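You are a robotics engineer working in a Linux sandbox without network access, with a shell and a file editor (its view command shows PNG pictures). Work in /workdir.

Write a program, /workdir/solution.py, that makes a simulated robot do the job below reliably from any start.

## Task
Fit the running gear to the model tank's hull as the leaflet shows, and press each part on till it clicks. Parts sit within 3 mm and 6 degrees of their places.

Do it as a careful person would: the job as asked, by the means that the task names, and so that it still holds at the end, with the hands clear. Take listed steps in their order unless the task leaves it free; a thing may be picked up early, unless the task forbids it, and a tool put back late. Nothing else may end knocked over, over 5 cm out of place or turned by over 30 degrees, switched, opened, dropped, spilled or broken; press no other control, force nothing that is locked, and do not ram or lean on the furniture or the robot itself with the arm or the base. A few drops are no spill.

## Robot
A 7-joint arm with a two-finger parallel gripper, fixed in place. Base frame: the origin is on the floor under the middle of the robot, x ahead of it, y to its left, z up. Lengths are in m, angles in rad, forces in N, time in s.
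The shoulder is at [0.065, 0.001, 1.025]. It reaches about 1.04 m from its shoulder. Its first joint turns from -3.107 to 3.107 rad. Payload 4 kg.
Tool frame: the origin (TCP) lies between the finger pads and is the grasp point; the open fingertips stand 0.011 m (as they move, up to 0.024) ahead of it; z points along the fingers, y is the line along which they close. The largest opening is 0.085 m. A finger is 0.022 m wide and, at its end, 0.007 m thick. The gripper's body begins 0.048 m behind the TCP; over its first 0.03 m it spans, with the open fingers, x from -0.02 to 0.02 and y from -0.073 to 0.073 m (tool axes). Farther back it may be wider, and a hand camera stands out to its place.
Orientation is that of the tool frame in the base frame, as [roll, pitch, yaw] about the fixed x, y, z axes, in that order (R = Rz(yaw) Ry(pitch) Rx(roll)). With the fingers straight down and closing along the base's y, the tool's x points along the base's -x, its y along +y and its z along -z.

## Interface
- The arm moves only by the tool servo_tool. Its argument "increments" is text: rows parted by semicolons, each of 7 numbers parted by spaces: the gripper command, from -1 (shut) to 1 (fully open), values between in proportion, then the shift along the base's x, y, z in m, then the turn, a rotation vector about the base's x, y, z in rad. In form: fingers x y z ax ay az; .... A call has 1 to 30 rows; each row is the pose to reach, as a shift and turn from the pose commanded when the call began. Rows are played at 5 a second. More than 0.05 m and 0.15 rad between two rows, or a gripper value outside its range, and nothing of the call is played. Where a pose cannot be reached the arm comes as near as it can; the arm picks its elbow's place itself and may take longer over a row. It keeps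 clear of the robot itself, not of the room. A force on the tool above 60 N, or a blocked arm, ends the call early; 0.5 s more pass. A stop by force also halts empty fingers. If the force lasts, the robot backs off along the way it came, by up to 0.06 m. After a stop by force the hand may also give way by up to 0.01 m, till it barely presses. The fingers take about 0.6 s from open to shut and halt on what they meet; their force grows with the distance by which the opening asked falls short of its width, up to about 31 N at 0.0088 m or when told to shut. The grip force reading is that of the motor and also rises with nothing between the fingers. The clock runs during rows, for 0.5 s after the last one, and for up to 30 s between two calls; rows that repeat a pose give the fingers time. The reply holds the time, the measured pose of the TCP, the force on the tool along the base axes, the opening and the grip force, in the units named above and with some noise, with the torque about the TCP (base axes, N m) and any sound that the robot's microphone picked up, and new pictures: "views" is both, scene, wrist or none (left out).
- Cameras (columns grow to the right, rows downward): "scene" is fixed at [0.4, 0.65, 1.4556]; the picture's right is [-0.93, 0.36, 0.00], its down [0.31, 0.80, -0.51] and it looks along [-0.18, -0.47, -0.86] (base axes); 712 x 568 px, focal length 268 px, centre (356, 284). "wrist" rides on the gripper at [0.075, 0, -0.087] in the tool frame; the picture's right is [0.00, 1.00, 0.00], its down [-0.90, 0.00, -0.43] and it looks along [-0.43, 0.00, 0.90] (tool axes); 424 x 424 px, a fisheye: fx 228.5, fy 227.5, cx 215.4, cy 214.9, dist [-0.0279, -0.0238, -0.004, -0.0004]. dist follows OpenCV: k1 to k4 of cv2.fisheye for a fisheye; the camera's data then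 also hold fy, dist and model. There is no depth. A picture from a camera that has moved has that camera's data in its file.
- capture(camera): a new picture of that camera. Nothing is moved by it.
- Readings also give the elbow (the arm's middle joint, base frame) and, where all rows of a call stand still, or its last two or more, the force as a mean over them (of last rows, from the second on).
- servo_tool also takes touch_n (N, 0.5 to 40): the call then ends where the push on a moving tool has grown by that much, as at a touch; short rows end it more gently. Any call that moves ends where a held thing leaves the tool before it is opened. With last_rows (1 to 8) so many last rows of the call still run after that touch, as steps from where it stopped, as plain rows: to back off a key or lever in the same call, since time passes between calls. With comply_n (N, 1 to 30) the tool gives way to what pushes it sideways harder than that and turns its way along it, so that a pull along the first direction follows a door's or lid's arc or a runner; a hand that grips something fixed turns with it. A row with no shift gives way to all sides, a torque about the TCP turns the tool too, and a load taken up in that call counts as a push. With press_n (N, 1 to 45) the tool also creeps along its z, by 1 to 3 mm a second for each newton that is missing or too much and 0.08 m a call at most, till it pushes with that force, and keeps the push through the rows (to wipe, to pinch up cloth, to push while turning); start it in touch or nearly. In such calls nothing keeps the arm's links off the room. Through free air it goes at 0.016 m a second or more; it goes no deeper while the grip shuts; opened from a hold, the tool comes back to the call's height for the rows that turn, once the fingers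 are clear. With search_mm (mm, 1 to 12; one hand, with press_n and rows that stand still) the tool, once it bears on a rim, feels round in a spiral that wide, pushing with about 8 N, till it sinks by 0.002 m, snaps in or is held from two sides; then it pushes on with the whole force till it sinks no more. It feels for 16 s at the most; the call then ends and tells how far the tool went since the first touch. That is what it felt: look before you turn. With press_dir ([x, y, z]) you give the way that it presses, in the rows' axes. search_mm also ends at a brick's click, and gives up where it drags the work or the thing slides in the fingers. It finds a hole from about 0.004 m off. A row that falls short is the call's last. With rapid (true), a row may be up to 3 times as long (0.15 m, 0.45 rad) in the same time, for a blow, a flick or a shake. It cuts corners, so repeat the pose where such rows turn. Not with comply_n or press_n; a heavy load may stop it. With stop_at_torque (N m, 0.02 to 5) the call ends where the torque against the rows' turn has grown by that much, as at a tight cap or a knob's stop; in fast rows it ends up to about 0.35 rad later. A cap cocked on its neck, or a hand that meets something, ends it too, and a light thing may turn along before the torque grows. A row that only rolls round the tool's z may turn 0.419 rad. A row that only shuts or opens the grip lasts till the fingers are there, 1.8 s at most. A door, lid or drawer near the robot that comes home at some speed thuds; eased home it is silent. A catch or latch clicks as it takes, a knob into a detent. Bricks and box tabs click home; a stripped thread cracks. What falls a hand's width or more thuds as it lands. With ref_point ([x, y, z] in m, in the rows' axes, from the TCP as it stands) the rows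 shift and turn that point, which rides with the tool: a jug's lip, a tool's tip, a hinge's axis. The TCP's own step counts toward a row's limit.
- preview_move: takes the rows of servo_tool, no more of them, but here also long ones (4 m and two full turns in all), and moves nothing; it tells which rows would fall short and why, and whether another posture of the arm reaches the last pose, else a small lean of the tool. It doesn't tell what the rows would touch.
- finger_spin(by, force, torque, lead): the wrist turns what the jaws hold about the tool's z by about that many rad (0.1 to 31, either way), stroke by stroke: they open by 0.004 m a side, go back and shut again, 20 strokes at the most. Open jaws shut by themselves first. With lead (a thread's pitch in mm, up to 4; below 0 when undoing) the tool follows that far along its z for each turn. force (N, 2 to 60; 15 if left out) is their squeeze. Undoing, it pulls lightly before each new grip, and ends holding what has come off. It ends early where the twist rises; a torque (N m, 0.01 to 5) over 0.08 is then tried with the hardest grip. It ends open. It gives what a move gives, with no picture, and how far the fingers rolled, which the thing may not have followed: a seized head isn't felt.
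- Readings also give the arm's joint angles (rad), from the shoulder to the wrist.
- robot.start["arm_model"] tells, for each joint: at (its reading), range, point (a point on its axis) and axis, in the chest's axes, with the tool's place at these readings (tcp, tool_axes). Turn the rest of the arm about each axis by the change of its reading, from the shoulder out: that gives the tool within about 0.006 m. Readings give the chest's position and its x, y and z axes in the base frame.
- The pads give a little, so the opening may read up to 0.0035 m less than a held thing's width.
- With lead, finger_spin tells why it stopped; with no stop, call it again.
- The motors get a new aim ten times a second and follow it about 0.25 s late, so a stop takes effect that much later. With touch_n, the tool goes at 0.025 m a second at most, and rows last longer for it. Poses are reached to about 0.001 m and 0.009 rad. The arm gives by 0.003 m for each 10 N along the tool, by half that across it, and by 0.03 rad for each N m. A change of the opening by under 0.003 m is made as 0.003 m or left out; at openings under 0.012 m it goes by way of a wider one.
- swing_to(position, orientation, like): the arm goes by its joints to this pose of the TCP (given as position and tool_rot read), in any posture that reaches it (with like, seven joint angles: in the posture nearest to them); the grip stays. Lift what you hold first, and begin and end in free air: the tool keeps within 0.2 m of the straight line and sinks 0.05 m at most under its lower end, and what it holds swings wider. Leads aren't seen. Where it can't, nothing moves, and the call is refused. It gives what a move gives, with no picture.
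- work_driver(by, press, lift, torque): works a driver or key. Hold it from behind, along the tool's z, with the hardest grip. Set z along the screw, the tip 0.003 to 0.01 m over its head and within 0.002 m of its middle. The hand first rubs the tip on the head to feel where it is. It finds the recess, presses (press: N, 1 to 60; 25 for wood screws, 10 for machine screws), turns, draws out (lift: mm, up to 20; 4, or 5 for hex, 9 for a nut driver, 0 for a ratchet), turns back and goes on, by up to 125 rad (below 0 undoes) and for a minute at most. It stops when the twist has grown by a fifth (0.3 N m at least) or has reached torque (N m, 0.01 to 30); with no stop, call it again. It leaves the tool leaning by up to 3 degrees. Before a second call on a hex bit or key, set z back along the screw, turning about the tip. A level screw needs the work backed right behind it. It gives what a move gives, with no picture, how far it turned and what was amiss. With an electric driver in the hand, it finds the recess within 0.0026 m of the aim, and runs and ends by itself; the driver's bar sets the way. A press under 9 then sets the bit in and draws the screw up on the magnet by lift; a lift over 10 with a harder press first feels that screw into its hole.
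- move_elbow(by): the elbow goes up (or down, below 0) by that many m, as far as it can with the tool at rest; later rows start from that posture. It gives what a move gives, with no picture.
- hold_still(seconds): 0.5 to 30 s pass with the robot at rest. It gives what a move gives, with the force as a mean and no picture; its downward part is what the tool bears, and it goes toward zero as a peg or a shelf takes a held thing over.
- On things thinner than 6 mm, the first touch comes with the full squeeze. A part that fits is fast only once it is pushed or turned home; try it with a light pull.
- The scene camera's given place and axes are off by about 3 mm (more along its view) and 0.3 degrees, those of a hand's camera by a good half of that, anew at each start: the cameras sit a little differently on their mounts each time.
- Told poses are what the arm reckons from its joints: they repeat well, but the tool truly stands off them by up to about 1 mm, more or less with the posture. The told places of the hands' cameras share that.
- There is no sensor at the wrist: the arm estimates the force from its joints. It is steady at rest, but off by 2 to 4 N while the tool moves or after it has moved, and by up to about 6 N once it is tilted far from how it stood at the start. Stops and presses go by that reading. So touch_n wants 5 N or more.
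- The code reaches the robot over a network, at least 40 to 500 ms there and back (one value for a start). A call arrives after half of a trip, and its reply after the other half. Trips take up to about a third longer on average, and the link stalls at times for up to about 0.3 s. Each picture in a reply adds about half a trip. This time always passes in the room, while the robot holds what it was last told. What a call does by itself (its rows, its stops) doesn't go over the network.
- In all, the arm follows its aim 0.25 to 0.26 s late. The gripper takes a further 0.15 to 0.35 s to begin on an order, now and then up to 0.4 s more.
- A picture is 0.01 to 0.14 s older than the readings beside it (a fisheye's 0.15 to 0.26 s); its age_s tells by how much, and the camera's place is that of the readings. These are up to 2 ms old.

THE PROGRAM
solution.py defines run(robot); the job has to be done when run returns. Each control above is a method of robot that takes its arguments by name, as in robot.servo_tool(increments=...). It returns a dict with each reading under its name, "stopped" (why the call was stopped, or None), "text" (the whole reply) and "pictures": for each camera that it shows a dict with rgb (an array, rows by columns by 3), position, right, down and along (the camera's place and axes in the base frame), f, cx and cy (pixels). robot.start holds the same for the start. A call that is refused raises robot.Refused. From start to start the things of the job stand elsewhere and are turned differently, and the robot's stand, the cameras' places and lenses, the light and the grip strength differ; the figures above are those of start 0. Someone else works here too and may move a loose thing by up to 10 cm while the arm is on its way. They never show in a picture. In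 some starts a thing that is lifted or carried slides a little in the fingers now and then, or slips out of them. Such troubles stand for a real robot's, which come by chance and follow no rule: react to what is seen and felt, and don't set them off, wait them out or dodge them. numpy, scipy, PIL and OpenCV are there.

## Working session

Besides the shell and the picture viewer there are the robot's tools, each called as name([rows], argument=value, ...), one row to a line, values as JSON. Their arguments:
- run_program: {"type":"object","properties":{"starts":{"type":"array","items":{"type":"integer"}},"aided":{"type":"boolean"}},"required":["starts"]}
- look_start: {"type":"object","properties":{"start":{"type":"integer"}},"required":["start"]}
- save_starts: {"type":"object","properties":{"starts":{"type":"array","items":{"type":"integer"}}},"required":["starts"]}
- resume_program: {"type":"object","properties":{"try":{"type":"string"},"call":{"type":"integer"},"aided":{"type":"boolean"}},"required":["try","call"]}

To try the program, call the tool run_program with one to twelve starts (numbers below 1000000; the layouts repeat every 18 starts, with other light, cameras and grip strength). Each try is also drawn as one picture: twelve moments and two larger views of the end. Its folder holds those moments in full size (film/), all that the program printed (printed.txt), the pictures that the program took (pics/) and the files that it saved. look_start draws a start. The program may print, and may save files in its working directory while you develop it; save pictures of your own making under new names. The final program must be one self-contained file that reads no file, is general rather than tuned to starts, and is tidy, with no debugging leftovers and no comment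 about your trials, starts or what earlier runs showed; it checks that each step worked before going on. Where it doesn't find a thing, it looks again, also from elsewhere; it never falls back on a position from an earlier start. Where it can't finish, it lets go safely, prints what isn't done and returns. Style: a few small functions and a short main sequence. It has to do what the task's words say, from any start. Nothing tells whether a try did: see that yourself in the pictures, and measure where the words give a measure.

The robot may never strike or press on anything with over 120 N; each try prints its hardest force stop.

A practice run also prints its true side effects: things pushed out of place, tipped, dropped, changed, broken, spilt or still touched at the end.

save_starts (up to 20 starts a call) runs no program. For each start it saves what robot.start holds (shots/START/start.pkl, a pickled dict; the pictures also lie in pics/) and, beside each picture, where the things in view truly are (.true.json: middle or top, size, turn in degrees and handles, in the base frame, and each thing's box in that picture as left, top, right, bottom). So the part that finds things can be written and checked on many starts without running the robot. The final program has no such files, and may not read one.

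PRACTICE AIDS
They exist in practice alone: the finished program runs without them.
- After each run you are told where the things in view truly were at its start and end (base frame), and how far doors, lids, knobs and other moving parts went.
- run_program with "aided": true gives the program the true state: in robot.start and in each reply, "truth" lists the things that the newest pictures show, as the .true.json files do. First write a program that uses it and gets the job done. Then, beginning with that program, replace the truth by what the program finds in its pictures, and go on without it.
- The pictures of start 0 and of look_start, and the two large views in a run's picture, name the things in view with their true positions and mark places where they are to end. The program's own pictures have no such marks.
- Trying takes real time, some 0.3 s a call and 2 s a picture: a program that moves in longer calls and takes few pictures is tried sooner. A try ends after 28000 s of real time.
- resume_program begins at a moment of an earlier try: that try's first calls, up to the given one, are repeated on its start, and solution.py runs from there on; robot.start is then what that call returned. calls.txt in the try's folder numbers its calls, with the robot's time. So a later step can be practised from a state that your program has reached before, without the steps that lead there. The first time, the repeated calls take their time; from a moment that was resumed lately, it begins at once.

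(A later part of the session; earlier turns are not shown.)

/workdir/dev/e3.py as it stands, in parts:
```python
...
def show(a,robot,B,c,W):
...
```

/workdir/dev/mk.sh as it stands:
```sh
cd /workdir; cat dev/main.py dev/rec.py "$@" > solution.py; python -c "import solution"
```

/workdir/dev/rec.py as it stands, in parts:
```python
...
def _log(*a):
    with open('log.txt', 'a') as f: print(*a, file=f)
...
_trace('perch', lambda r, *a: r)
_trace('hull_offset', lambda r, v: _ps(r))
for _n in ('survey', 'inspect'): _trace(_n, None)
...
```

run_program(starts=[72,73,74,75,76,77,78,79,80,81,82,83], aided=true)

```text
start 72: the program ran to its end; ended at 42 s after 18 calls; force stops 0; side effects: none; picture: runs/021_start72/film.png
truly, at the start (base frame, m): inner road wheel middle [0.299, 0.61, 0.763], turned -45.0 degrees; outer road wheel middle [0.634, 0.33, 0.759], turned 175.0 degrees; inner road wheel middle [0.251, 0.67, 0.763], turned -45.0 degrees; outer road wheel middle [0.537, 0.141, 0.759], turned -120.0 degrees; inner road wheel middle [0.243, 0.554, 0.763], turned -45.0 degrees; outer road wheel middle [0.472, 0.207, 0.759], turned 176.0 degrees; inner road wheel middle [0.194, 0.613, 0.763], turned -45.0 degrees; outer road wheel middle [0.711, 0.276, 0.759], turned -121.0 degrees; idler wheel middle [0.144, 0.544, 0.757], turned 110.0 degrees; final drive housing middle [0.56, 0.215, 0.764], turned 138.0 degrees; drive sprocket middle [0.341, 0.402, 0.761], turned 42.0 degrees; sprocket hub cover middle [0.317, 0.339, 0.757], turned 113.0 degrees; tank hull middle [0.439, 0.439, 0.809], turned -45.0 degrees; tank project board middle [0.407, 0.407, 0.752], turned -45.0 degrees
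truly, at the end (base frame, m): inner road wheel middle [0.299, 0.61, 0.763], turned -45.0 degrees; outer road wheel middle [0.634, 0.33, 0.759], turned 175.0 degrees; inner road wheel middle [0.251, 0.67, 0.763], turned -45.0 degrees; outer road wheel middle [0.537, 0.141, 0.759], turned -120.0 degrees; inner road wheel middle [0.243, 0.554, 0.763], turned -45.0 degrees; outer road wheel middle [0.472, 0.207, 0.759], turned 176.0 degrees; inner road wheel middle [0.194, 0.613, 0.763], turned -45.0 degrees; outer road wheel middle [0.711, 0.276, 0.759], turned -121.0 degrees; idler wheel middle [0.144, 0.544, 0.757], turned 110.0 degrees; final drive housing middle [0.56, 0.215, 0.764], turned 138.0 degrees; drive sprocket middle [0.341, 0.402, 0.761], turned 42.0 degrees; sprocket hub cover middle [0.317, 0.339, 0.757], turned 113.0 degrees; tank hull middle [0.439, 0.439, 0.809], turned -45.0 degrees; tank project board middle [0.407, 0.407, 0.752], turned -45.0 degrees
**k)
             ~^^^^^^^^^
  File "solution.py", line 775, in take_stock
    bench.note(views)
    ~~~~~~~~~~^^^^^^^
  File "solution.py", line 707, in note
    self.hull, self.leaflet, self.disturbed = hull_offset(views, self.fitted), leaflet_blocks(colours), False
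                                              ~~~~~~~~~~~^^^^^^^^^^^^^^^^^^^^
  File "solution.py", line 1025, in g
    if show: _log(name, '(%.1f)' % (_tm.process_time() - t), show(r, *a))
                                                             ~~~~^^^^^^^
TypeError: <lambda>() takes 2 positional arguments but 3 were given

clock 41.7 calls 18

start 73: the program ran to its end; ended at 40 s after 18 calls; force stops 0; side effects: none; picture: runs/021_start73/film.png
truly, at the start (base frame, m): inner road wheel middle [0.193, 0.575, 0.763], turned -45.0 degrees; outer road wheel middle [0.525, 0.282, 0.763], turned -66.0 degrees; inner road wheel middle [0.145, 0.634, 0.763], turned -45.0 degrees; outer road wheel middle [0.603, 0.251, 0.759], turned -21.0 degrees; inner road wheel middle [0.136, 0.518, 0.763], turned -45.0 degrees; outer road wheel middle [0.374, 0.166, 0.759], turned -1.0 degrees; inner road wheel middle [0.088, 0.578, 0.763], turned -45.0 degrees; outer road wheel middle [0.441, 0.098, 0.759], turned 24.0 degrees; idler wheel middle [0.2, 0.689, 0.752], turned -66.0 degrees; final drive housing middle [0.033, 0.449, 0.761], turned 122.0 degrees; drive sprocket middle [0.236, 0.267, 0.761], turned -137.0 degrees; sprocket hub cover middle [0.443, 0.182, 0.757], turned -42.0 degrees; tank hull middle [0.333, 0.404, 0.809], turned -45.0 degrees; tank project board middle [0.301, 0.371, 0.752], turned -45.0 degrees
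truly, at the end (base frame, m): inner road wheel middle [0.193, 0.575, 0.763], turned -45.0 degrees; outer road wheel middle [0.525, 0.282, 0.763], turned -66.0 degrees; inner road wheel middle [0.145, 0.634, 0.763], turned -45.0 degrees; outer road wheel middle [0.603, 0.251, 0.759], turned -21.0 degrees; inner road wheel middle [0.136, 0.518, 0.763], turned -45.0 degrees; outer road wheel middle [0.374, 0.166, 0.759], turned -1.0 degrees; inner road wheel middle [0.088, 0.578, 0.763], turned -45.0 degrees; outer road wheel middle [0.441, 0.098, 0.759], turned 24.0 degrees; idler wheel middle [0.2, 0.689, 0.752], turned -66.0 degrees; final drive housing middle [0.033, 0.449, 0.761], turned 122.0 degrees; drive sprocket middle [0.236, 0.267, 0.761], turned -137.0 degrees; sprocket hub cover middle [0.443, 0.182, 0.757], turned -42.0 degrees; tank hull middle [0.333, 0.404, 0.809], turned -45.0 degrees; tank project board middle [0.301, 0.371, 0.752], turned -45.0 degrees
**k)
             ~^^^^^^^^^
  File "solution.py", line 775, in take_stock
    bench.note(views)
    ~~~~~~~~~~^^^^^^^
  File "solution.py", line 707, in note
    self.hull, self.leaflet, self.disturbed = hull_offset(views, self.fitted), leaflet_blocks(colours), False
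                                              ~~~~~~~~~~~^^^^^^^^^^^^^^^^^^^^
  File "solution.py", line 1025, in g
    if show: _log(name, '(%.1f)' % (_tm.process_time() - t), show(r, *a))
                                                             ~~~~^^^^^^^
TypeError: <lambda>() takes 2 positional arguments but 3 were given

clock 40.0 calls 18

start 74: the program ran to its end; ended at 45 s after 18 calls; force stops 0; side effects: none; picture: runs/021_start74/film.png
truly, at the start (base frame, m): inner road wheel middle [0.693, 0.22, 0.763], turned -90.0 degrees; outer road wheel middle [0.758, -0.216, 0.759], turned 13.0 degrees; inner road wheel middle [0.701, 0.296, 0.763], turned -90.0 degrees; outer road wheel middle [0.699, -0.324, 0.761], turned 93.0 degrees; inner road wheel middle [0.613, 0.22, 0.763], turned -90.0 degrees; outer road wheel middle [0.761, -0.3, 0.759], turned 89.0 degrees; inner road wheel middle [0.621, 0.296, 0.763], turned -90.0 degrees; outer road wheel middle [0.621, -0.296, 0.766], turned -90.0 degrees; idler wheel middle [0.551, 0.079, 0.757], turned -80.0 degrees; final drive housing middle [0.535, 0.283, 0.761], turned 98.0 degrees; drive sprocket middle [0.473, -0.203, 0.757], turned -114.0 degrees; sprocket hub cover middle [0.527, -0.293, 0.757], turned -2.0 degrees; tank hull middle [0.671, 0.0, 0.809], turned -90.0 degrees; tank project board middle [0.625, 0.0, 0.752], turned -90.0 degrees
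truly, at the end (base frame, m): inner road wheel middle [0.693, 0.22, 0.763], turned -90.0 degrees; outer road wheel middle [0.758, -0.216, 0.759], turned 13.0 degrees; inner road wheel middle [0.701, 0.296, 0.763], turned -90.0 degrees; outer road wheel middle [0.699, -0.324, 0.761], turned 93.0 degrees; inner road wheel middle [0.613, 0.22, 0.763], turned -90.0 degrees; outer road wheel middle [0.761, -0.3, 0.759], turned 89.0 degrees; inner road wheel middle [0.621, 0.296, 0.763], turned -90.0 degrees; outer road wheel middle [0.621, -0.296, 0.766], turned -90.0 degrees; idler wheel middle [0.551, 0.079, 0.757], turned -80.0 degrees; final drive housing middle [0.535, 0.283, 0.761], turned 98.0 degrees; drive sprocket middle [0.473, -0.203, 0.757], turned -114.0 degrees; sprocket hub cover middle [0.527, -0.293, 0.757], turned -2.0 degrees; tank hull middle [0.671, 0.0, 0.809], turned -90.0 degrees; tank project board middle [0.625, 0.0, 0.752], turned -90.0 degrees
**k)
             ~^^^^^^^^^
  File "solution.py", line 775, in take_stock
    bench.note(views)
    ~~~~~~~~~~^^^^^^^
  File "solution.py", line 707, in note
    self.hull, self.leaflet, self.disturbed = hull_offset(views, self.fitted), leaflet_blocks(colours), False
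                                              ~~~~~~~~~~~^^^^^^^^^^^^^^^^^^^^
  File "solution.py", line 1025, in g
    if show: _log(name, '(%.1f)' % (_tm.process_time() - t), show(r, *a))
                                                             ~~~~^^^^^^^
TypeError: <lambda>() takes 2 positional arguments but 3 were given

clock 45.1 calls 18

start 75: the program ran to its end; ended at 40 s after 18 calls; force stops 0; side effects: none; picture: runs/021_start75/film.png
truly, at the start (base frame, m): inner road wheel middle [0.228, 0.54, 0.763], turned -45.0 degrees; outer road wheel middle [0.54, 0.228, 0.766], turned -45.0 degrees; inner road wheel middle [0.18, 0.599, 0.763], turned -45.0 degrees; outer road wheel middle [0.514, 0.034, 0.756], turned -107.0 degrees; inner road wheel middle [0.172, 0.483, 0.763], turned -45.0 degrees; outer road wheel middle [0.291, 0.195, 0.759], turned -136.0 degrees; inner road wheel middle [0.124, 0.542, 0.763], turned -45.0 degrees; outer road wheel middle [0.648, 0.209, 0.759], turned -7.0 degrees; idler wheel middle [0.218, 0.648, 0.757], turned -108.0 degrees; final drive housing middle [0.291, 0.294, 0.761], turned -20.0 degrees; drive sprocket middle [0.167, 0.33, 0.761], turned 82.0 degrees; sprocket hub cover middle [0.58, 0.132, 0.757], turned 90.0 degrees; tank hull middle [0.368, 0.368, 0.809], turned -45.0 degrees; tank project board middle [0.336, 0.336, 0.752], turned -45.0 degrees
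truly, at the end (base frame, m): inner road wheel middle [0.228, 0.54, 0.763], turned -45.0 degrees; outer road wheel middle [0.54, 0.228, 0.766], turned -45.0 degrees; inner road wheel middle [0.18, 0.599, 0.763], turned -45.0 degrees; outer road wheel middle [0.514, 0.034, 0.756], turned -107.0 degrees; inner road wheel middle [0.172, 0.483, 0.763], turned -45.0 degrees; outer road wheel middle [0.291, 0.195, 0.759], turned -136.0 degrees; inner road wheel middle [0.124, 0.542, 0.763], turned -45.0 degrees; outer road wheel middle [0.648, 0.209, 0.759], turned -7.0 degrees; idler wheel middle [0.218, 0.648, 0.757], turned -108.0 degrees; final drive housing middle [0.291, 0.294, 0.761], turned -20.0 degrees; drive sprocket middle [0.167, 0.33, 0.761], turned 82.0 degrees; sprocket hub cover middle [0.58, 0.132, 0.757], turned 90.0 degrees; tank hull middle [0.368, 0.368, 0.809], turned -45.0 degrees; tank project board middle [0.336, 0.336, 0.752], turned -45.0 degrees
**k)
             ~^^^^^^^^^
  File "solution.py", line 775, in take_stock
    bench.note(views)
    ~~~~~~~~~~^^^^^^^
  File "solution.py", line 707, in note
    self.hull, self.leaflet, self.disturbed = hull_offset(views, self.fitted), leaflet_blocks(colours), False
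                                              ~~~~~~~~~~~^^^^^^^^^^^^^^^^^^^^
  File "solution.py", line 1025, in g
    if show: _log(name, '(%.1f)' % (_tm.process_time() - t), show(r, *a))
                                                             ~~~~^^^^^^^
TypeError: <lambda>() takes 2 positional arguments but 3 were given

clock 40.2 calls 18

start 76: the program ran to its end; ended at 40 s after 18 calls; force stops 0; side effects: none; picture: runs/021_start76/film.png
truly, at the start (base frame, m): inner road wheel middle [0.228, 0.54, 0.763], turned -45.0 degrees; outer road wheel middle [0.54, 0.228, 0.766], turned -45.0 degrees; inner road wheel middle [0.18, 0.599, 0.763], turned -45.0 degrees; outer road wheel middle [0.514, 0.033, 0.756], turned -17.0 degrees; inner road wheel middle [0.172, 0.483, 0.763], turned -45.0 degrees; outer road wheel middle [0.312, 0.276, 0.759], turned 85.0 degrees; inner road wheel middle [0.124, 0.542, 0.763], turned -45.0 degrees; outer road wheel middle [0.571, 0.111, 0.759], turned -150.0 degrees; idler wheel middle [0.327, 0.139, 0.755], turned -50.0 degrees; final drive housing middle [0.131, 0.4, 0.761], turned -86.0 degrees; drive sprocket middle [0.423, 0.113, 0.761], turned -120.0 degrees; sprocket hub cover middle [0.213, 0.265, 0.757], turned 178.0 degrees; tank hull middle [0.368, 0.368, 0.809], turned -45.0 degrees
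truly, at the end (base frame, m): inner road wheel middle [0.228, 0.54, 0.763], turned -45.0 degrees; outer road wheel middle [0.54, 0.228, 0.766], turned -45.0 degrees; inner road wheel middle [0.18, 0.599, 0.763], turned -45.0 degrees; outer road wheel middle [0.514, 0.033, 0.756], turned -17.0 degrees; inner road wheel middle [0.172, 0.483, 0.763], turned -45.0 degrees; outer road wheel middle [0.312, 0.276, 0.759], turned 85.0 degrees; inner road wheel middle [0.124, 0.542, 0.763], turned -45.0 degrees; outer road wheel middle [0.571, 0.111, 0.759], turned -150.0 degrees; idler wheel middle [0.327, 0.139, 0.755], turned -50.0 degrees; final drive housing middle [0.131, 0.4, 0.761], turned -86.0 degrees; drive sprocket middle [0.423, 0.113, 0.761], turned -120.0 degrees; sprocket hub cover middle [0.213, 0.265, 0.757], turned 178.0 degrees; tank hull middle [0.368, 0.368, 0.809], turned -45.0 degrees; tank project board middle [0.336, 0.336, 0.752], turned -45.0 degrees
**k)
             ~^^^^^^^^^
  File "solution.py", line 775, in take_stock
    bench.note(views)
    ~~~~~~~~~~^^^^^^^
  File "solution.py", line 707, in note
    self.hull, self.leaflet, self.disturbed = hull_offset(views, self.fitted), leaflet_blocks(colours), False
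                                              ~~~~~~~~~~~^^^^^^^^^^^^^^^^^^^^
  File "solution.py", line 1025, in g
    if show: _log(name, '(%.1f)' % (_tm.process_time() - t), show(r, *a))
                                                             ~~~~^^^^^^^
TypeError: <lambda>() takes 2 positional arguments but 3 were given

clock 39.9 calls 18

start 77: the program ran to its end; ended at 42 s after 18 calls; force stops 0; side effects: none; picture: runs/021_start77/film.png
truly, at the start (base frame, m): inner road wheel middle [0.228, 0.54, 0.763], turned -45.0 degrees; outer road wheel middle [0.559, 0.327, 0.755], turned -29.0 degrees; inner road wheel middle [0.18, 0.599, 0.763], turned -45.0 degrees; outer road wheel middle [0.476, 0.037, 0.759], turned -149.0 degrees; inner road wheel middle [0.172, 0.483, 0.763], turned -45.0 degrees; outer road wheel middle [0.424, 0.115, 0.759], turned -16.0 degrees; inner road wheel middle [0.124, 0.542, 0.763], turned -45.0 degrees; outer road wheel middle [0.639, 0.15, 0.755], turned 62.0 degrees; idler wheel middle [0.066, 0.506, 0.757], turned 81.0 degrees; final drive housing middle [0.397, 0.186, 0.764], turned 155.0 degrees; drive sprocket middle [0.312, 0.244, 0.768], turned -45.0 degrees; sprocket hub cover middle [0.503, 0.095, 0.757], turned -118.0 degrees; tank hull middle [0.368, 0.368, 0.809], turned -45.0 degrees; tank project board middle [0.336, 0.336, 0.752], turned -45.0 degrees; tank leaflet middle [0.654, 0.494, 0.873], turned -57.0 degrees
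truly, at the end (base frame, m): inner road wheel middle [0.228, 0.54, 0.763], turned -45.0 degrees; outer road wheel middle [0.559, 0.327, 0.755], turned -29.0 degrees; inner road wheel middle [0.18, 0.599, 0.763], turned -45.0 degrees; outer road wheel middle [0.476, 0.037, 0.759], turned -149.0 degrees; inner road wheel middle [0.172, 0.483, 0.763], turned -45.0 degrees; outer road wheel middle [0.424, 0.115, 0.759], turned -16.0 degrees; inner road wheel middle [0.124, 0.542, 0.763], turned -45.0 degrees; outer road wheel middle [0.639, 0.15, 0.755], turned 62.0 degrees; idler wheel middle [0.066, 0.506, 0.757], turned 81.0 degrees; final drive housing middle [0.397, 0.186, 0.764], turned 155.0 degrees; drive sprocket middle [0.312, 0.244, 0.768], turned -45.0 degrees; sprocket hub cover middle [0.503, 0.095, 0.757], turned -118.0 degrees; tank hull middle [0.368, 0.368, 0.809], turned -45.0 degrees; tank project board middle [0.336, 0.336, 0.752], turned -45.0 degrees
**k)
             ~^^^^^^^^^
  File "solution.py", line 775, in take_stock
    bench.note(views)
    ~~~~~~~~~~^^^^^^^
  File "solution.py", line 707, in note
    self.hull, self.leaflet, self.disturbed = hull_offset(views, self.fitted), leaflet_blocks(colours), False
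                                              ~~~~~~~~~~~^^^^^^^^^^^^^^^^^^^^
  File "solution.py", line 1025, in g
    if show: _log(name, '(%.1f)' % (_tm.process_time() - t), show(r, *a))
                                                             ~~~~^^^^^^^
TypeError: <lambda>() takes 2 positional arguments but 3 were given

clock 42.2 calls 18

start 78: the program ran to its end; ended at 37 s after 18 calls; force stops 0; side effects: none; picture: runs/021_start78/film.png
truly, at the start (base frame, m): inner road wheel middle [0.299, 0.61, 0.763], turned -45.0 degrees; outer road wheel middle [0.64, 0.312, 0.759], turned -154.0 degrees; inner road wheel middle [0.251, 0.67, 0.763], turned -45.0 degrees; outer road wheel middle [0.536, 0.158, 0.759], turned -62.0 degrees; inner road wheel middle [0.243, 0.554, 0.763], turned -45.0 degrees; outer road wheel middle [0.593, 0.21, 0.763], turned 141.0 degrees; inner road wheel middle [0.194, 0.613, 0.763], turned -45.0 degrees; outer road wheel middle [0.687, 0.223, 0.759], turned 123.0 degrees; idler wheel middle [0.463, 0.243, 0.757], turned 99.0 degrees; final drive housing middle [0.109, 0.572, 0.761], turned -121.0 degrees; drive sprocket middle [0.215, 0.412, 0.761], turned 40.0 degrees; sprocket hub cover middle [0.315, 0.436, 0.757], turned 32.0 degrees; tank hull middle [0.439, 0.439, 0.809], turned -45.0 degrees
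truly, at the end (base frame, m): inner road wheel middle [0.299, 0.61, 0.763], turned -45.0 degrees; outer road wheel middle [0.64, 0.312, 0.759], turned -154.0 degrees; inner road wheel middle [0.251, 0.67, 0.763], turned -45.0 degrees; outer road wheel middle [0.536, 0.158, 0.759], turned -62.0 degrees; inner road wheel middle [0.243, 0.554, 0.763], turned -45.0 degrees; outer road wheel middle [0.593, 0.21, 0.763], turned 141.0 degrees; inner road wheel middle [0.194, 0.613, 0.763], turned -45.0 degrees; outer road wheel middle [0.687, 0.223, 0.759], turned 123.0 degrees; idler wheel middle [0.463, 0.243, 0.757], turned 99.0 degrees; final drive housing middle [0.109, 0.572, 0.761], turned -121.0 degrees; drive sprocket middle [0.215, 0.412, 0.761], turned 40.0 degrees; sprocket hub cover middle [0.315, 0.436, 0.757], turned 32.0 degrees; tank hull middle [0.439, 0.439, 0.809], turned -45.0 degrees; tank project board middle [0.407, 0.407, 0.752], turned -45.0 degrees; tank leaflet middle [0.536, 0.721, 0.873], turned -30.0 degrees
**k)
             ~^^^^^^^^^
  File "solution.py", line 775, in take_stock
    bench.note(views)
    ~~~~~~~~~~^^^^^^^
  File "solution.py", line 707, in note
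    self.hull, self.leaflet, self.disturbed = hull_offset(views, self.fitted), leaflet_blocks(colours), False
                                              ~~~~~~~~~~~^^^^^^^^^^^^^^^^^^^^
  File "solution.py", line 1025, in g
    if show: _log(name, '(%.1f)' % (_tm.process_time() - t), show(r, *a))
                                                             ~~~~^^^^^^^
TypeError: <lambda>() takes 2 positional arguments but 3 were given

clock 36.9 calls 18

start 79: the program ran to its end; ended at 37 s after 18 calls; force stops 0; side effects: none; picture: runs/021_start79/film.png
truly, at the start (base frame, m): inner road wheel middle [0.264, 0.575, 0.763], turned -45.0 degrees; outer road wheel middle [0.608, 0.315, 0.759], turned 108.0 degrees; inner road wheel middle [0.216, 0.634, 0.763], turned -45.0 degrees; outer road wheel middle [0.544, 0.117, 0.759], turned 26.0 degrees; inner road wheel middle [0.207, 0.518, 0.763], turned -45.0 degrees; outer road wheel middle [0.458, 0.156, 0.759], turned 108.0 degrees; inner road wheel middle [0.159, 0.578, 0.763], turned -45.0 degrees; outer road wheel middle [0.347, 0.177, 0.755], turned -135.0 degrees; idler wheel middle [0.146, 0.428, 0.757], turned -151.0 degrees; final drive housing middle [0.288, 0.241, 0.757], turned -65.0 degrees; drive sprocket middle [0.193, 0.342, 0.759], turned 43.0 degrees; sprocket hub cover middle [0.25, 0.387, 0.757], turned -86.0 degrees
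truly, at the end (base frame, m): inner road wheel middle [0.264, 0.575, 0.763], turned -45.0 degrees; outer road wheel middle [0.608, 0.315, 0.759], turned 108.0 degrees; inner road wheel middle [0.216, 0.634, 0.763], turned -45.0 degrees; outer road wheel middle [0.544, 0.117, 0.759], turned 26.0 degrees; inner road wheel middle [0.207, 0.518, 0.763], turned -45.0 degrees; outer road wheel middle [0.458, 0.156, 0.759], turned 108.0 degrees; inner road wheel middle [0.159, 0.578, 0.763], turned -45.0 degrees; outer road wheel middle [0.347, 0.177, 0.755], turned -135.0 degrees; idler wheel middle [0.146, 0.428, 0.757], turned -151.0 degrees; final drive housing middle [0.288, 0.241, 0.757], turned -65.0 degrees; drive sprocket middle [0.193, 0.342, 0.759], turned 43.0 degrees; sprocket hub cover middle [0.25, 0.387, 0.757], turned -86.0 degrees; tank hull middle [0.404, 0.404, 0.809], turned -45.0 degrees; tank project board middle [0.371, 0.371, 0.752], turned -45.0 degrees
**k)
             ~^^^^^^^^^
  File "solution.py", line 775, in take_stock
    bench.note(views)
    ~~~~~~~~~~^^^^^^^
  File "solution.py", line 707, in note
    self.hull, self.leaflet, self.disturbed = hull_offset(views, self.fitted), leaflet_blocks(colours), False
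                                              ~~~~~~~~~~~^^^^^^^^^^^^^^^^^^^^
  File "solution.py", line 1025, in g
    if show: _log(name, '(%.1f)' % (_tm.process_time() - t), show(r, *a))
                                                             ~~~~^^^^^^^
TypeError: <lambda>() takes 2 positional arguments but 3 were given

clock 37.1 calls 18

start 80: the program ran to its end; ended at 40 s after 18 calls; force stops 0; side effects: none; picture: runs/021_start80/film.png
truly, at the start (base frame, m): inner road wheel middle [0.493, 0.22, 0.763], turned -90.0 degrees; outer road wheel middle [0.493, -0.22, 0.766], turned -90.0 degrees; inner road wheel middle [0.501, 0.296, 0.763], turned -90.0 degrees; outer road wheel middle [0.552, -0.301, 0.759], turned -155.0 degrees; inner road wheel middle [0.413, 0.22, 0.763], turned -90.0 degrees; outer road wheel middle [0.323, -0.104, 0.759], turned 117.0 degrees; inner road wheel middle [0.421, 0.296, 0.763], turned -90.0 degrees; outer road wheel middle [0.397, -0.28, 0.763], turned -109.0 degrees; idler wheel middle [0.296, 0.138, 0.757], turned -151.0 degrees; final drive housing middle [0.315, 0.057, 0.761], turned 89.0 degrees; drive sprocket middle [0.291, -0.173, 0.761], turned 103.0 degrees; sprocket hub cover middle [0.327, -0.273, 0.757], turned -146.0 degrees; tank hull middle [0.471, 0.0, 0.809], turned -90.0 degrees; red tape gun middle [0.669, -0.556, 0.769], turned 10.0 degrees
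truly, at the end (base frame, m): inner road wheel middle [0.493, 0.22, 0.763], turned -90.0 degrees; outer road wheel middle [0.493, -0.22, 0.766], turned -90.0 degrees; inner road wheel middle [0.501, 0.296, 0.763], turned -90.0 degrees; outer road wheel middle [0.552, -0.301, 0.759], turned -155.0 degrees; inner road wheel middle [0.413, 0.22, 0.763], turned -90.0 degrees; outer road wheel middle [0.323, -0.104, 0.759], turned 117.0 degrees; inner road wheel middle [0.421, 0.296, 0.763], turned -90.0 degrees; outer road wheel middle [0.397, -0.28, 0.763], turned -109.0 degrees; idler wheel middle [0.296, 0.138, 0.757], turned -151.0 degrees; final drive housing middle [0.315, 0.057, 0.761], turned 89.0 degrees; drive sprocket middle [0.291, -0.173, 0.761], turned 103.0 degrees; tank hull middle [0.471, 0.0, 0.809], turned -90.0 degrees; tank project board middle [0.425, 0.0, 0.752], turned -90.0 degrees
**k)
             ~^^^^^^^^^
  File "solution.py", line 775, in take_stock
    bench.note(views)
    ~~~~~~~~~~^^^^^^^
  File "solution.py", line 707, in note
    self.hull, self.leaflet, self.disturbed = hull_offset(views, self.fitted), leaflet_blocks(colours), False
                                              ~~~~~~~~~~~^^^^^^^^^^^^^^^^^^^^
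  File "solution.py", line 1025, in g
    if show: _log(name, '(%.1f)' % (_tm.process_time() - t), show(r, *a))
                                                             ~~~~^^^^^^^
TypeError: <lambda>() takes 2 positional arguments but 3 were given

clock 39.5 calls 18

start 81: the program ran to its end; ended at 46 s after 18 calls; force stops 0; side effects: none; picture: runs/021_start81/film.png
truly, at the start (base frame, m): inner road wheel middle [0.493, 0.32, 0.763], turned -90.0 degrees; outer road wheel middle [0.502, -0.094, 0.763], turned -178.0 degrees; inner road wheel middle [0.501, 0.396, 0.763], turned -90.0 degrees; outer road wheel middle [0.391, -0.214, 0.759], turned 55.0 degrees; inner road wheel middle [0.413, 0.32, 0.763], turned -90.0 degrees; outer road wheel middle [0.371, -0.129, 0.759], turned 144.0 degrees; inner road wheel middle [0.421, 0.396, 0.763], turned -90.0 degrees; outer road wheel middle [0.297, -0.089, 0.759], turned -31.0 degrees; idler wheel middle [0.316, 0.201, 0.757], turned -22.0 degrees; final drive housing middle [0.274, 0.29, 0.757], turned 171.0 degrees; drive sprocket middle [0.278, 0.011, 0.758], turned 117.0 degrees; sprocket hub cover middle [0.376, 0.143, 0.757], turned -104.0 degrees
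truly, at the end (base frame, m): inner road wheel middle [0.493, 0.32, 0.763], turned -90.0 degrees; inner road wheel middle [0.501, 0.396, 0.763], turned -90.0 degrees; outer road wheel middle [0.391, -0.214, 0.759], turned 55.0 degrees; inner road wheel middle [0.413, 0.32, 0.763], turned -90.0 degrees; outer road wheel middle [0.371, -0.129, 0.759], turned 144.0 degrees; inner road wheel middle [0.421, 0.396, 0.763], turned -90.0 degrees; idler wheel middle [0.316, 0.201, 0.757], turned -22.0 degrees; final drive housing middle [0.274, 0.29, 0.757], turned 171.0 degrees; sprocket hub cover middle [0.376, 0.143, 0.757], turned -104.0 degrees; tank hull middle [0.471, 0.1, 0.809], turned -90.0 degrees; tank project board middle [0.425, 0.1, 0.752], turned -90.0 degrees; tank leaflet middle [0.723, 0.211, 0.873], turned -99.0 degrees
**k)
             ~^^^^^^^^^
  File "solution.py", line 775, in take_stock
    bench.note(views)
    ~~~~~~~~~~^^^^^^^
  File "solution.py", line 707, in note
    self.hull, self.leaflet, self.disturbed = hull_offset(views, self.fitted), leaflet_blocks(colours), False
                                              ~~~~~~~~~~~^^^^^^^^^^^^^^^^^^^^
  File "solution.py", line 1025, in g
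    if show: _log(name, '(%.1f)' % (_tm.process_time() - t), show(r, *a))
                                                             ~~~~^^^^^^^
TypeError: <lambda>() takes 2 positional arguments but 3 were given

clock 45.5 calls 18

start 82: the program ran to its end; ended at 37 s after 18 calls; force stops 0; side effects: none; picture: runs/021_start82/film.png
truly, at the start (base frame, m): inner road wheel middle [0.228, 0.681, 0.763], turned -45.0 degrees; outer road wheel middle [0.598, 0.426, 0.756], turned 7.0 degrees; inner road wheel middle [0.18, 0.74, 0.763], turned -45.0 degrees; outer road wheel middle [0.563, 0.28, 0.763], turned -69.0 degrees; inner road wheel middle [0.172, 0.624, 0.763], turned -45.0 degrees; outer road wheel middle [0.393, 0.272, 0.759], turned -42.0 degrees; inner road wheel middle [0.124, 0.684, 0.763], turned -45.0 degrees; outer road wheel middle [0.687, 0.348, 0.754], turned -61.0 degrees; idler wheel middle [0.111, 0.513, 0.757], turned -62.0 degrees; final drive housing middle [0.087, 0.591, 0.761], turned -58.0 degrees; drive sprocket middle [0.268, 0.392, 0.761], turned 27.0 degrees; sprocket hub cover middle [0.464, 0.341, 0.757], turned 80.0 degrees; tank hull middle [0.368, 0.51, 0.809], turned -45.0 degrees; tank project board middle [0.336, 0.477, 0.752], turned -45.0 degrees
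truly, at the end (base frame, m): inner road wheel middle [0.228, 0.681, 0.763], turned -45.0 degrees; outer road wheel middle [0.598, 0.426, 0.756], turned 7.0 degrees; inner road wheel middle [0.18, 0.74, 0.763], turned -45.0 degrees; outer road wheel middle [0.563, 0.28, 0.763], turned -69.0 degrees; inner road wheel middle [0.172, 0.624, 0.763], turned -45.0 degrees; outer road wheel middle [0.393, 0.272, 0.759], turned -42.0 degrees; inner road wheel middle [0.124, 0.684, 0.763], turned -45.0 degrees; outer road wheel middle [0.687, 0.348, 0.754], turned -61.0 degrees; idler wheel middle [0.111, 0.513, 0.757], turned -62.0 degrees; final drive housing middle [0.087, 0.591, 0.761], turned -58.0 degrees; drive sprocket middle [0.268, 0.392, 0.761], turned 27.0 degrees; sprocket hub cover middle [0.464, 0.341, 0.757], turned 80.0 degrees; tank hull middle [0.368, 0.51, 0.809], turned -45.0 degrees; tank project board middle [0.336, 0.477, 0.752], turned -45.0 degrees
**k)
             ~^^^^^^^^^
  File "solution.py", line 775, in take_stock
    bench.note(views)
    ~~~~~~~~~~^^^^^^^
  File "solution.py", line 707, in note
    self.hull, self.leaflet, self.disturbed = hull_offset(views, self.fitted), leaflet_blocks(colours), False
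                                              ~~~~~~~~~~~^^^^^^^^^^^^^^^^^^^^
  File "solution.py", line 1025, in g
    if show: _log(name, '(%.1f)' % (_tm.process_time() - t), show(r, *a))
                                                             ~~~~^^^^^^^
TypeError: <lambda>() takes 2 positional arguments but 3 were given

clock 36.6 calls 18

start 83: the program ran to its end; ended at 42 s after 18 calls; force stops 0; side effects: none; picture: runs/021_start83/film.png
truly, at the start (base frame, m): inner road wheel middle [0.61, -0.158, 0.763], turned -135.0 degrees; outer road wheel middle [0.311, -0.499, 0.759], turned 57.0 degrees; inner road wheel middle [0.67, -0.11, 0.763], turned -135.0 degrees; outer road wheel middle [0.265, -0.431, 0.759], turned -62.0 degrees; inner road wheel middle [0.554, -0.101, 0.763], turned -135.0 degrees; outer road wheel middle [0.264, -0.612, 0.754], turned 143.0 degrees; inner road wheel middle [0.613, -0.053, 0.763], turned -135.0 degrees; outer road wheel middle [0.116, -0.465, 0.754], turned -156.0 degrees; idler wheel middle [0.501, 0.008, 0.757], turned 74.0 degrees; final drive housing middle [0.158, -0.399, 0.761], turned 109.0 degrees; drive sprocket middle [0.315, -0.275, 0.761], turned -7.0 degrees; sprocket hub cover middle [0.179, -0.233, 0.75], turned 75.0 degrees; tank hull middle [0.439, -0.298, 0.809], turned -135.0 degrees; tank project board middle [0.407, -0.265, 0.752], turned -135.0 degrees
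truly, at the end (base frame, m): inner road wheel middle [0.61, -0.158, 0.763], turned -135.0 degrees; outer road wheel middle [0.311, -0.499, 0.759], turned 57.0 degrees; inner road wheel middle [0.67, -0.11, 0.763], turned -135.0 degrees; outer road wheel middle [0.265, -0.431, 0.759], turned -62.0 degrees; inner road wheel middle [0.554, -0.101, 0.763], turned -135.0 degrees; outer road wheel middle [0.264, -0.612, 0.754], turned 143.0 degrees; inner road wheel middle [0.613, -0.053, 0.763], turned -135.0 degrees; outer road wheel middle [0.116, -0.465, 0.754], turned -156.0 degrees; idler wheel middle [0.501, 0.008, 0.757], turned 74.0 degrees; final drive housing middle [0.158, -0.399, 0.761], turned 109.0 degrees; drive sprocket middle [0.315, -0.275, 0.761], turned -7.0 degrees; tank hull middle [0.439, -0.298, 0.809], turned -135.0 degrees; tank project board middle [0.407, -0.265, 0.752], turned -135.0 degrees
**k)
             ~^^^^^^^^^
  File "solution.py", line 775, in take_stock
    bench.note(views)
    ~~~~~~~~~~^^^^^^^
  File "solution.py", line 707, in note
    self.hull, self.leaflet, self.disturbed = hull_offset(views, self.fitted), leaflet_blocks(colours), False
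                                              ~~~~~~~~~~~^^^^^^^^^^^^^^^^^^^^
  File "solution.py", line 1025, in g
    if show: _log(name, '(%.1f)' % (_tm.process_time() - t), show(r, *a))
                                                             ~~~~^^^^^^^
TypeError: <lambda>() takes 2 positional arguments but 3 were given

clock 41.4 calls 18
```

```bash
cd /workdir && sed -i "s/_trace('hull_offset', lambda r, v: _ps(r))/_trace('hull_offset', lambda r, *a: _ps(r))/" dev/rec.py && python - <<'EOF'
s=open('/workdir/dev/rec.py').read()
s=s.replace("        if show: _log(name, '(%.1f)' % (_tm.process_time() - t), show(r, *a))\n","        try:\n            if show: _log(name, '(%.1f)' % (_tm.process_time() - t), show(r, *a))\n        except Exception as e: _log(name, 'LOGERR', e)\n")
open('/workdir/dev/rec.py','w').write(s)
EOF
sh dev/mk.sh
```

```text
(no output)
```

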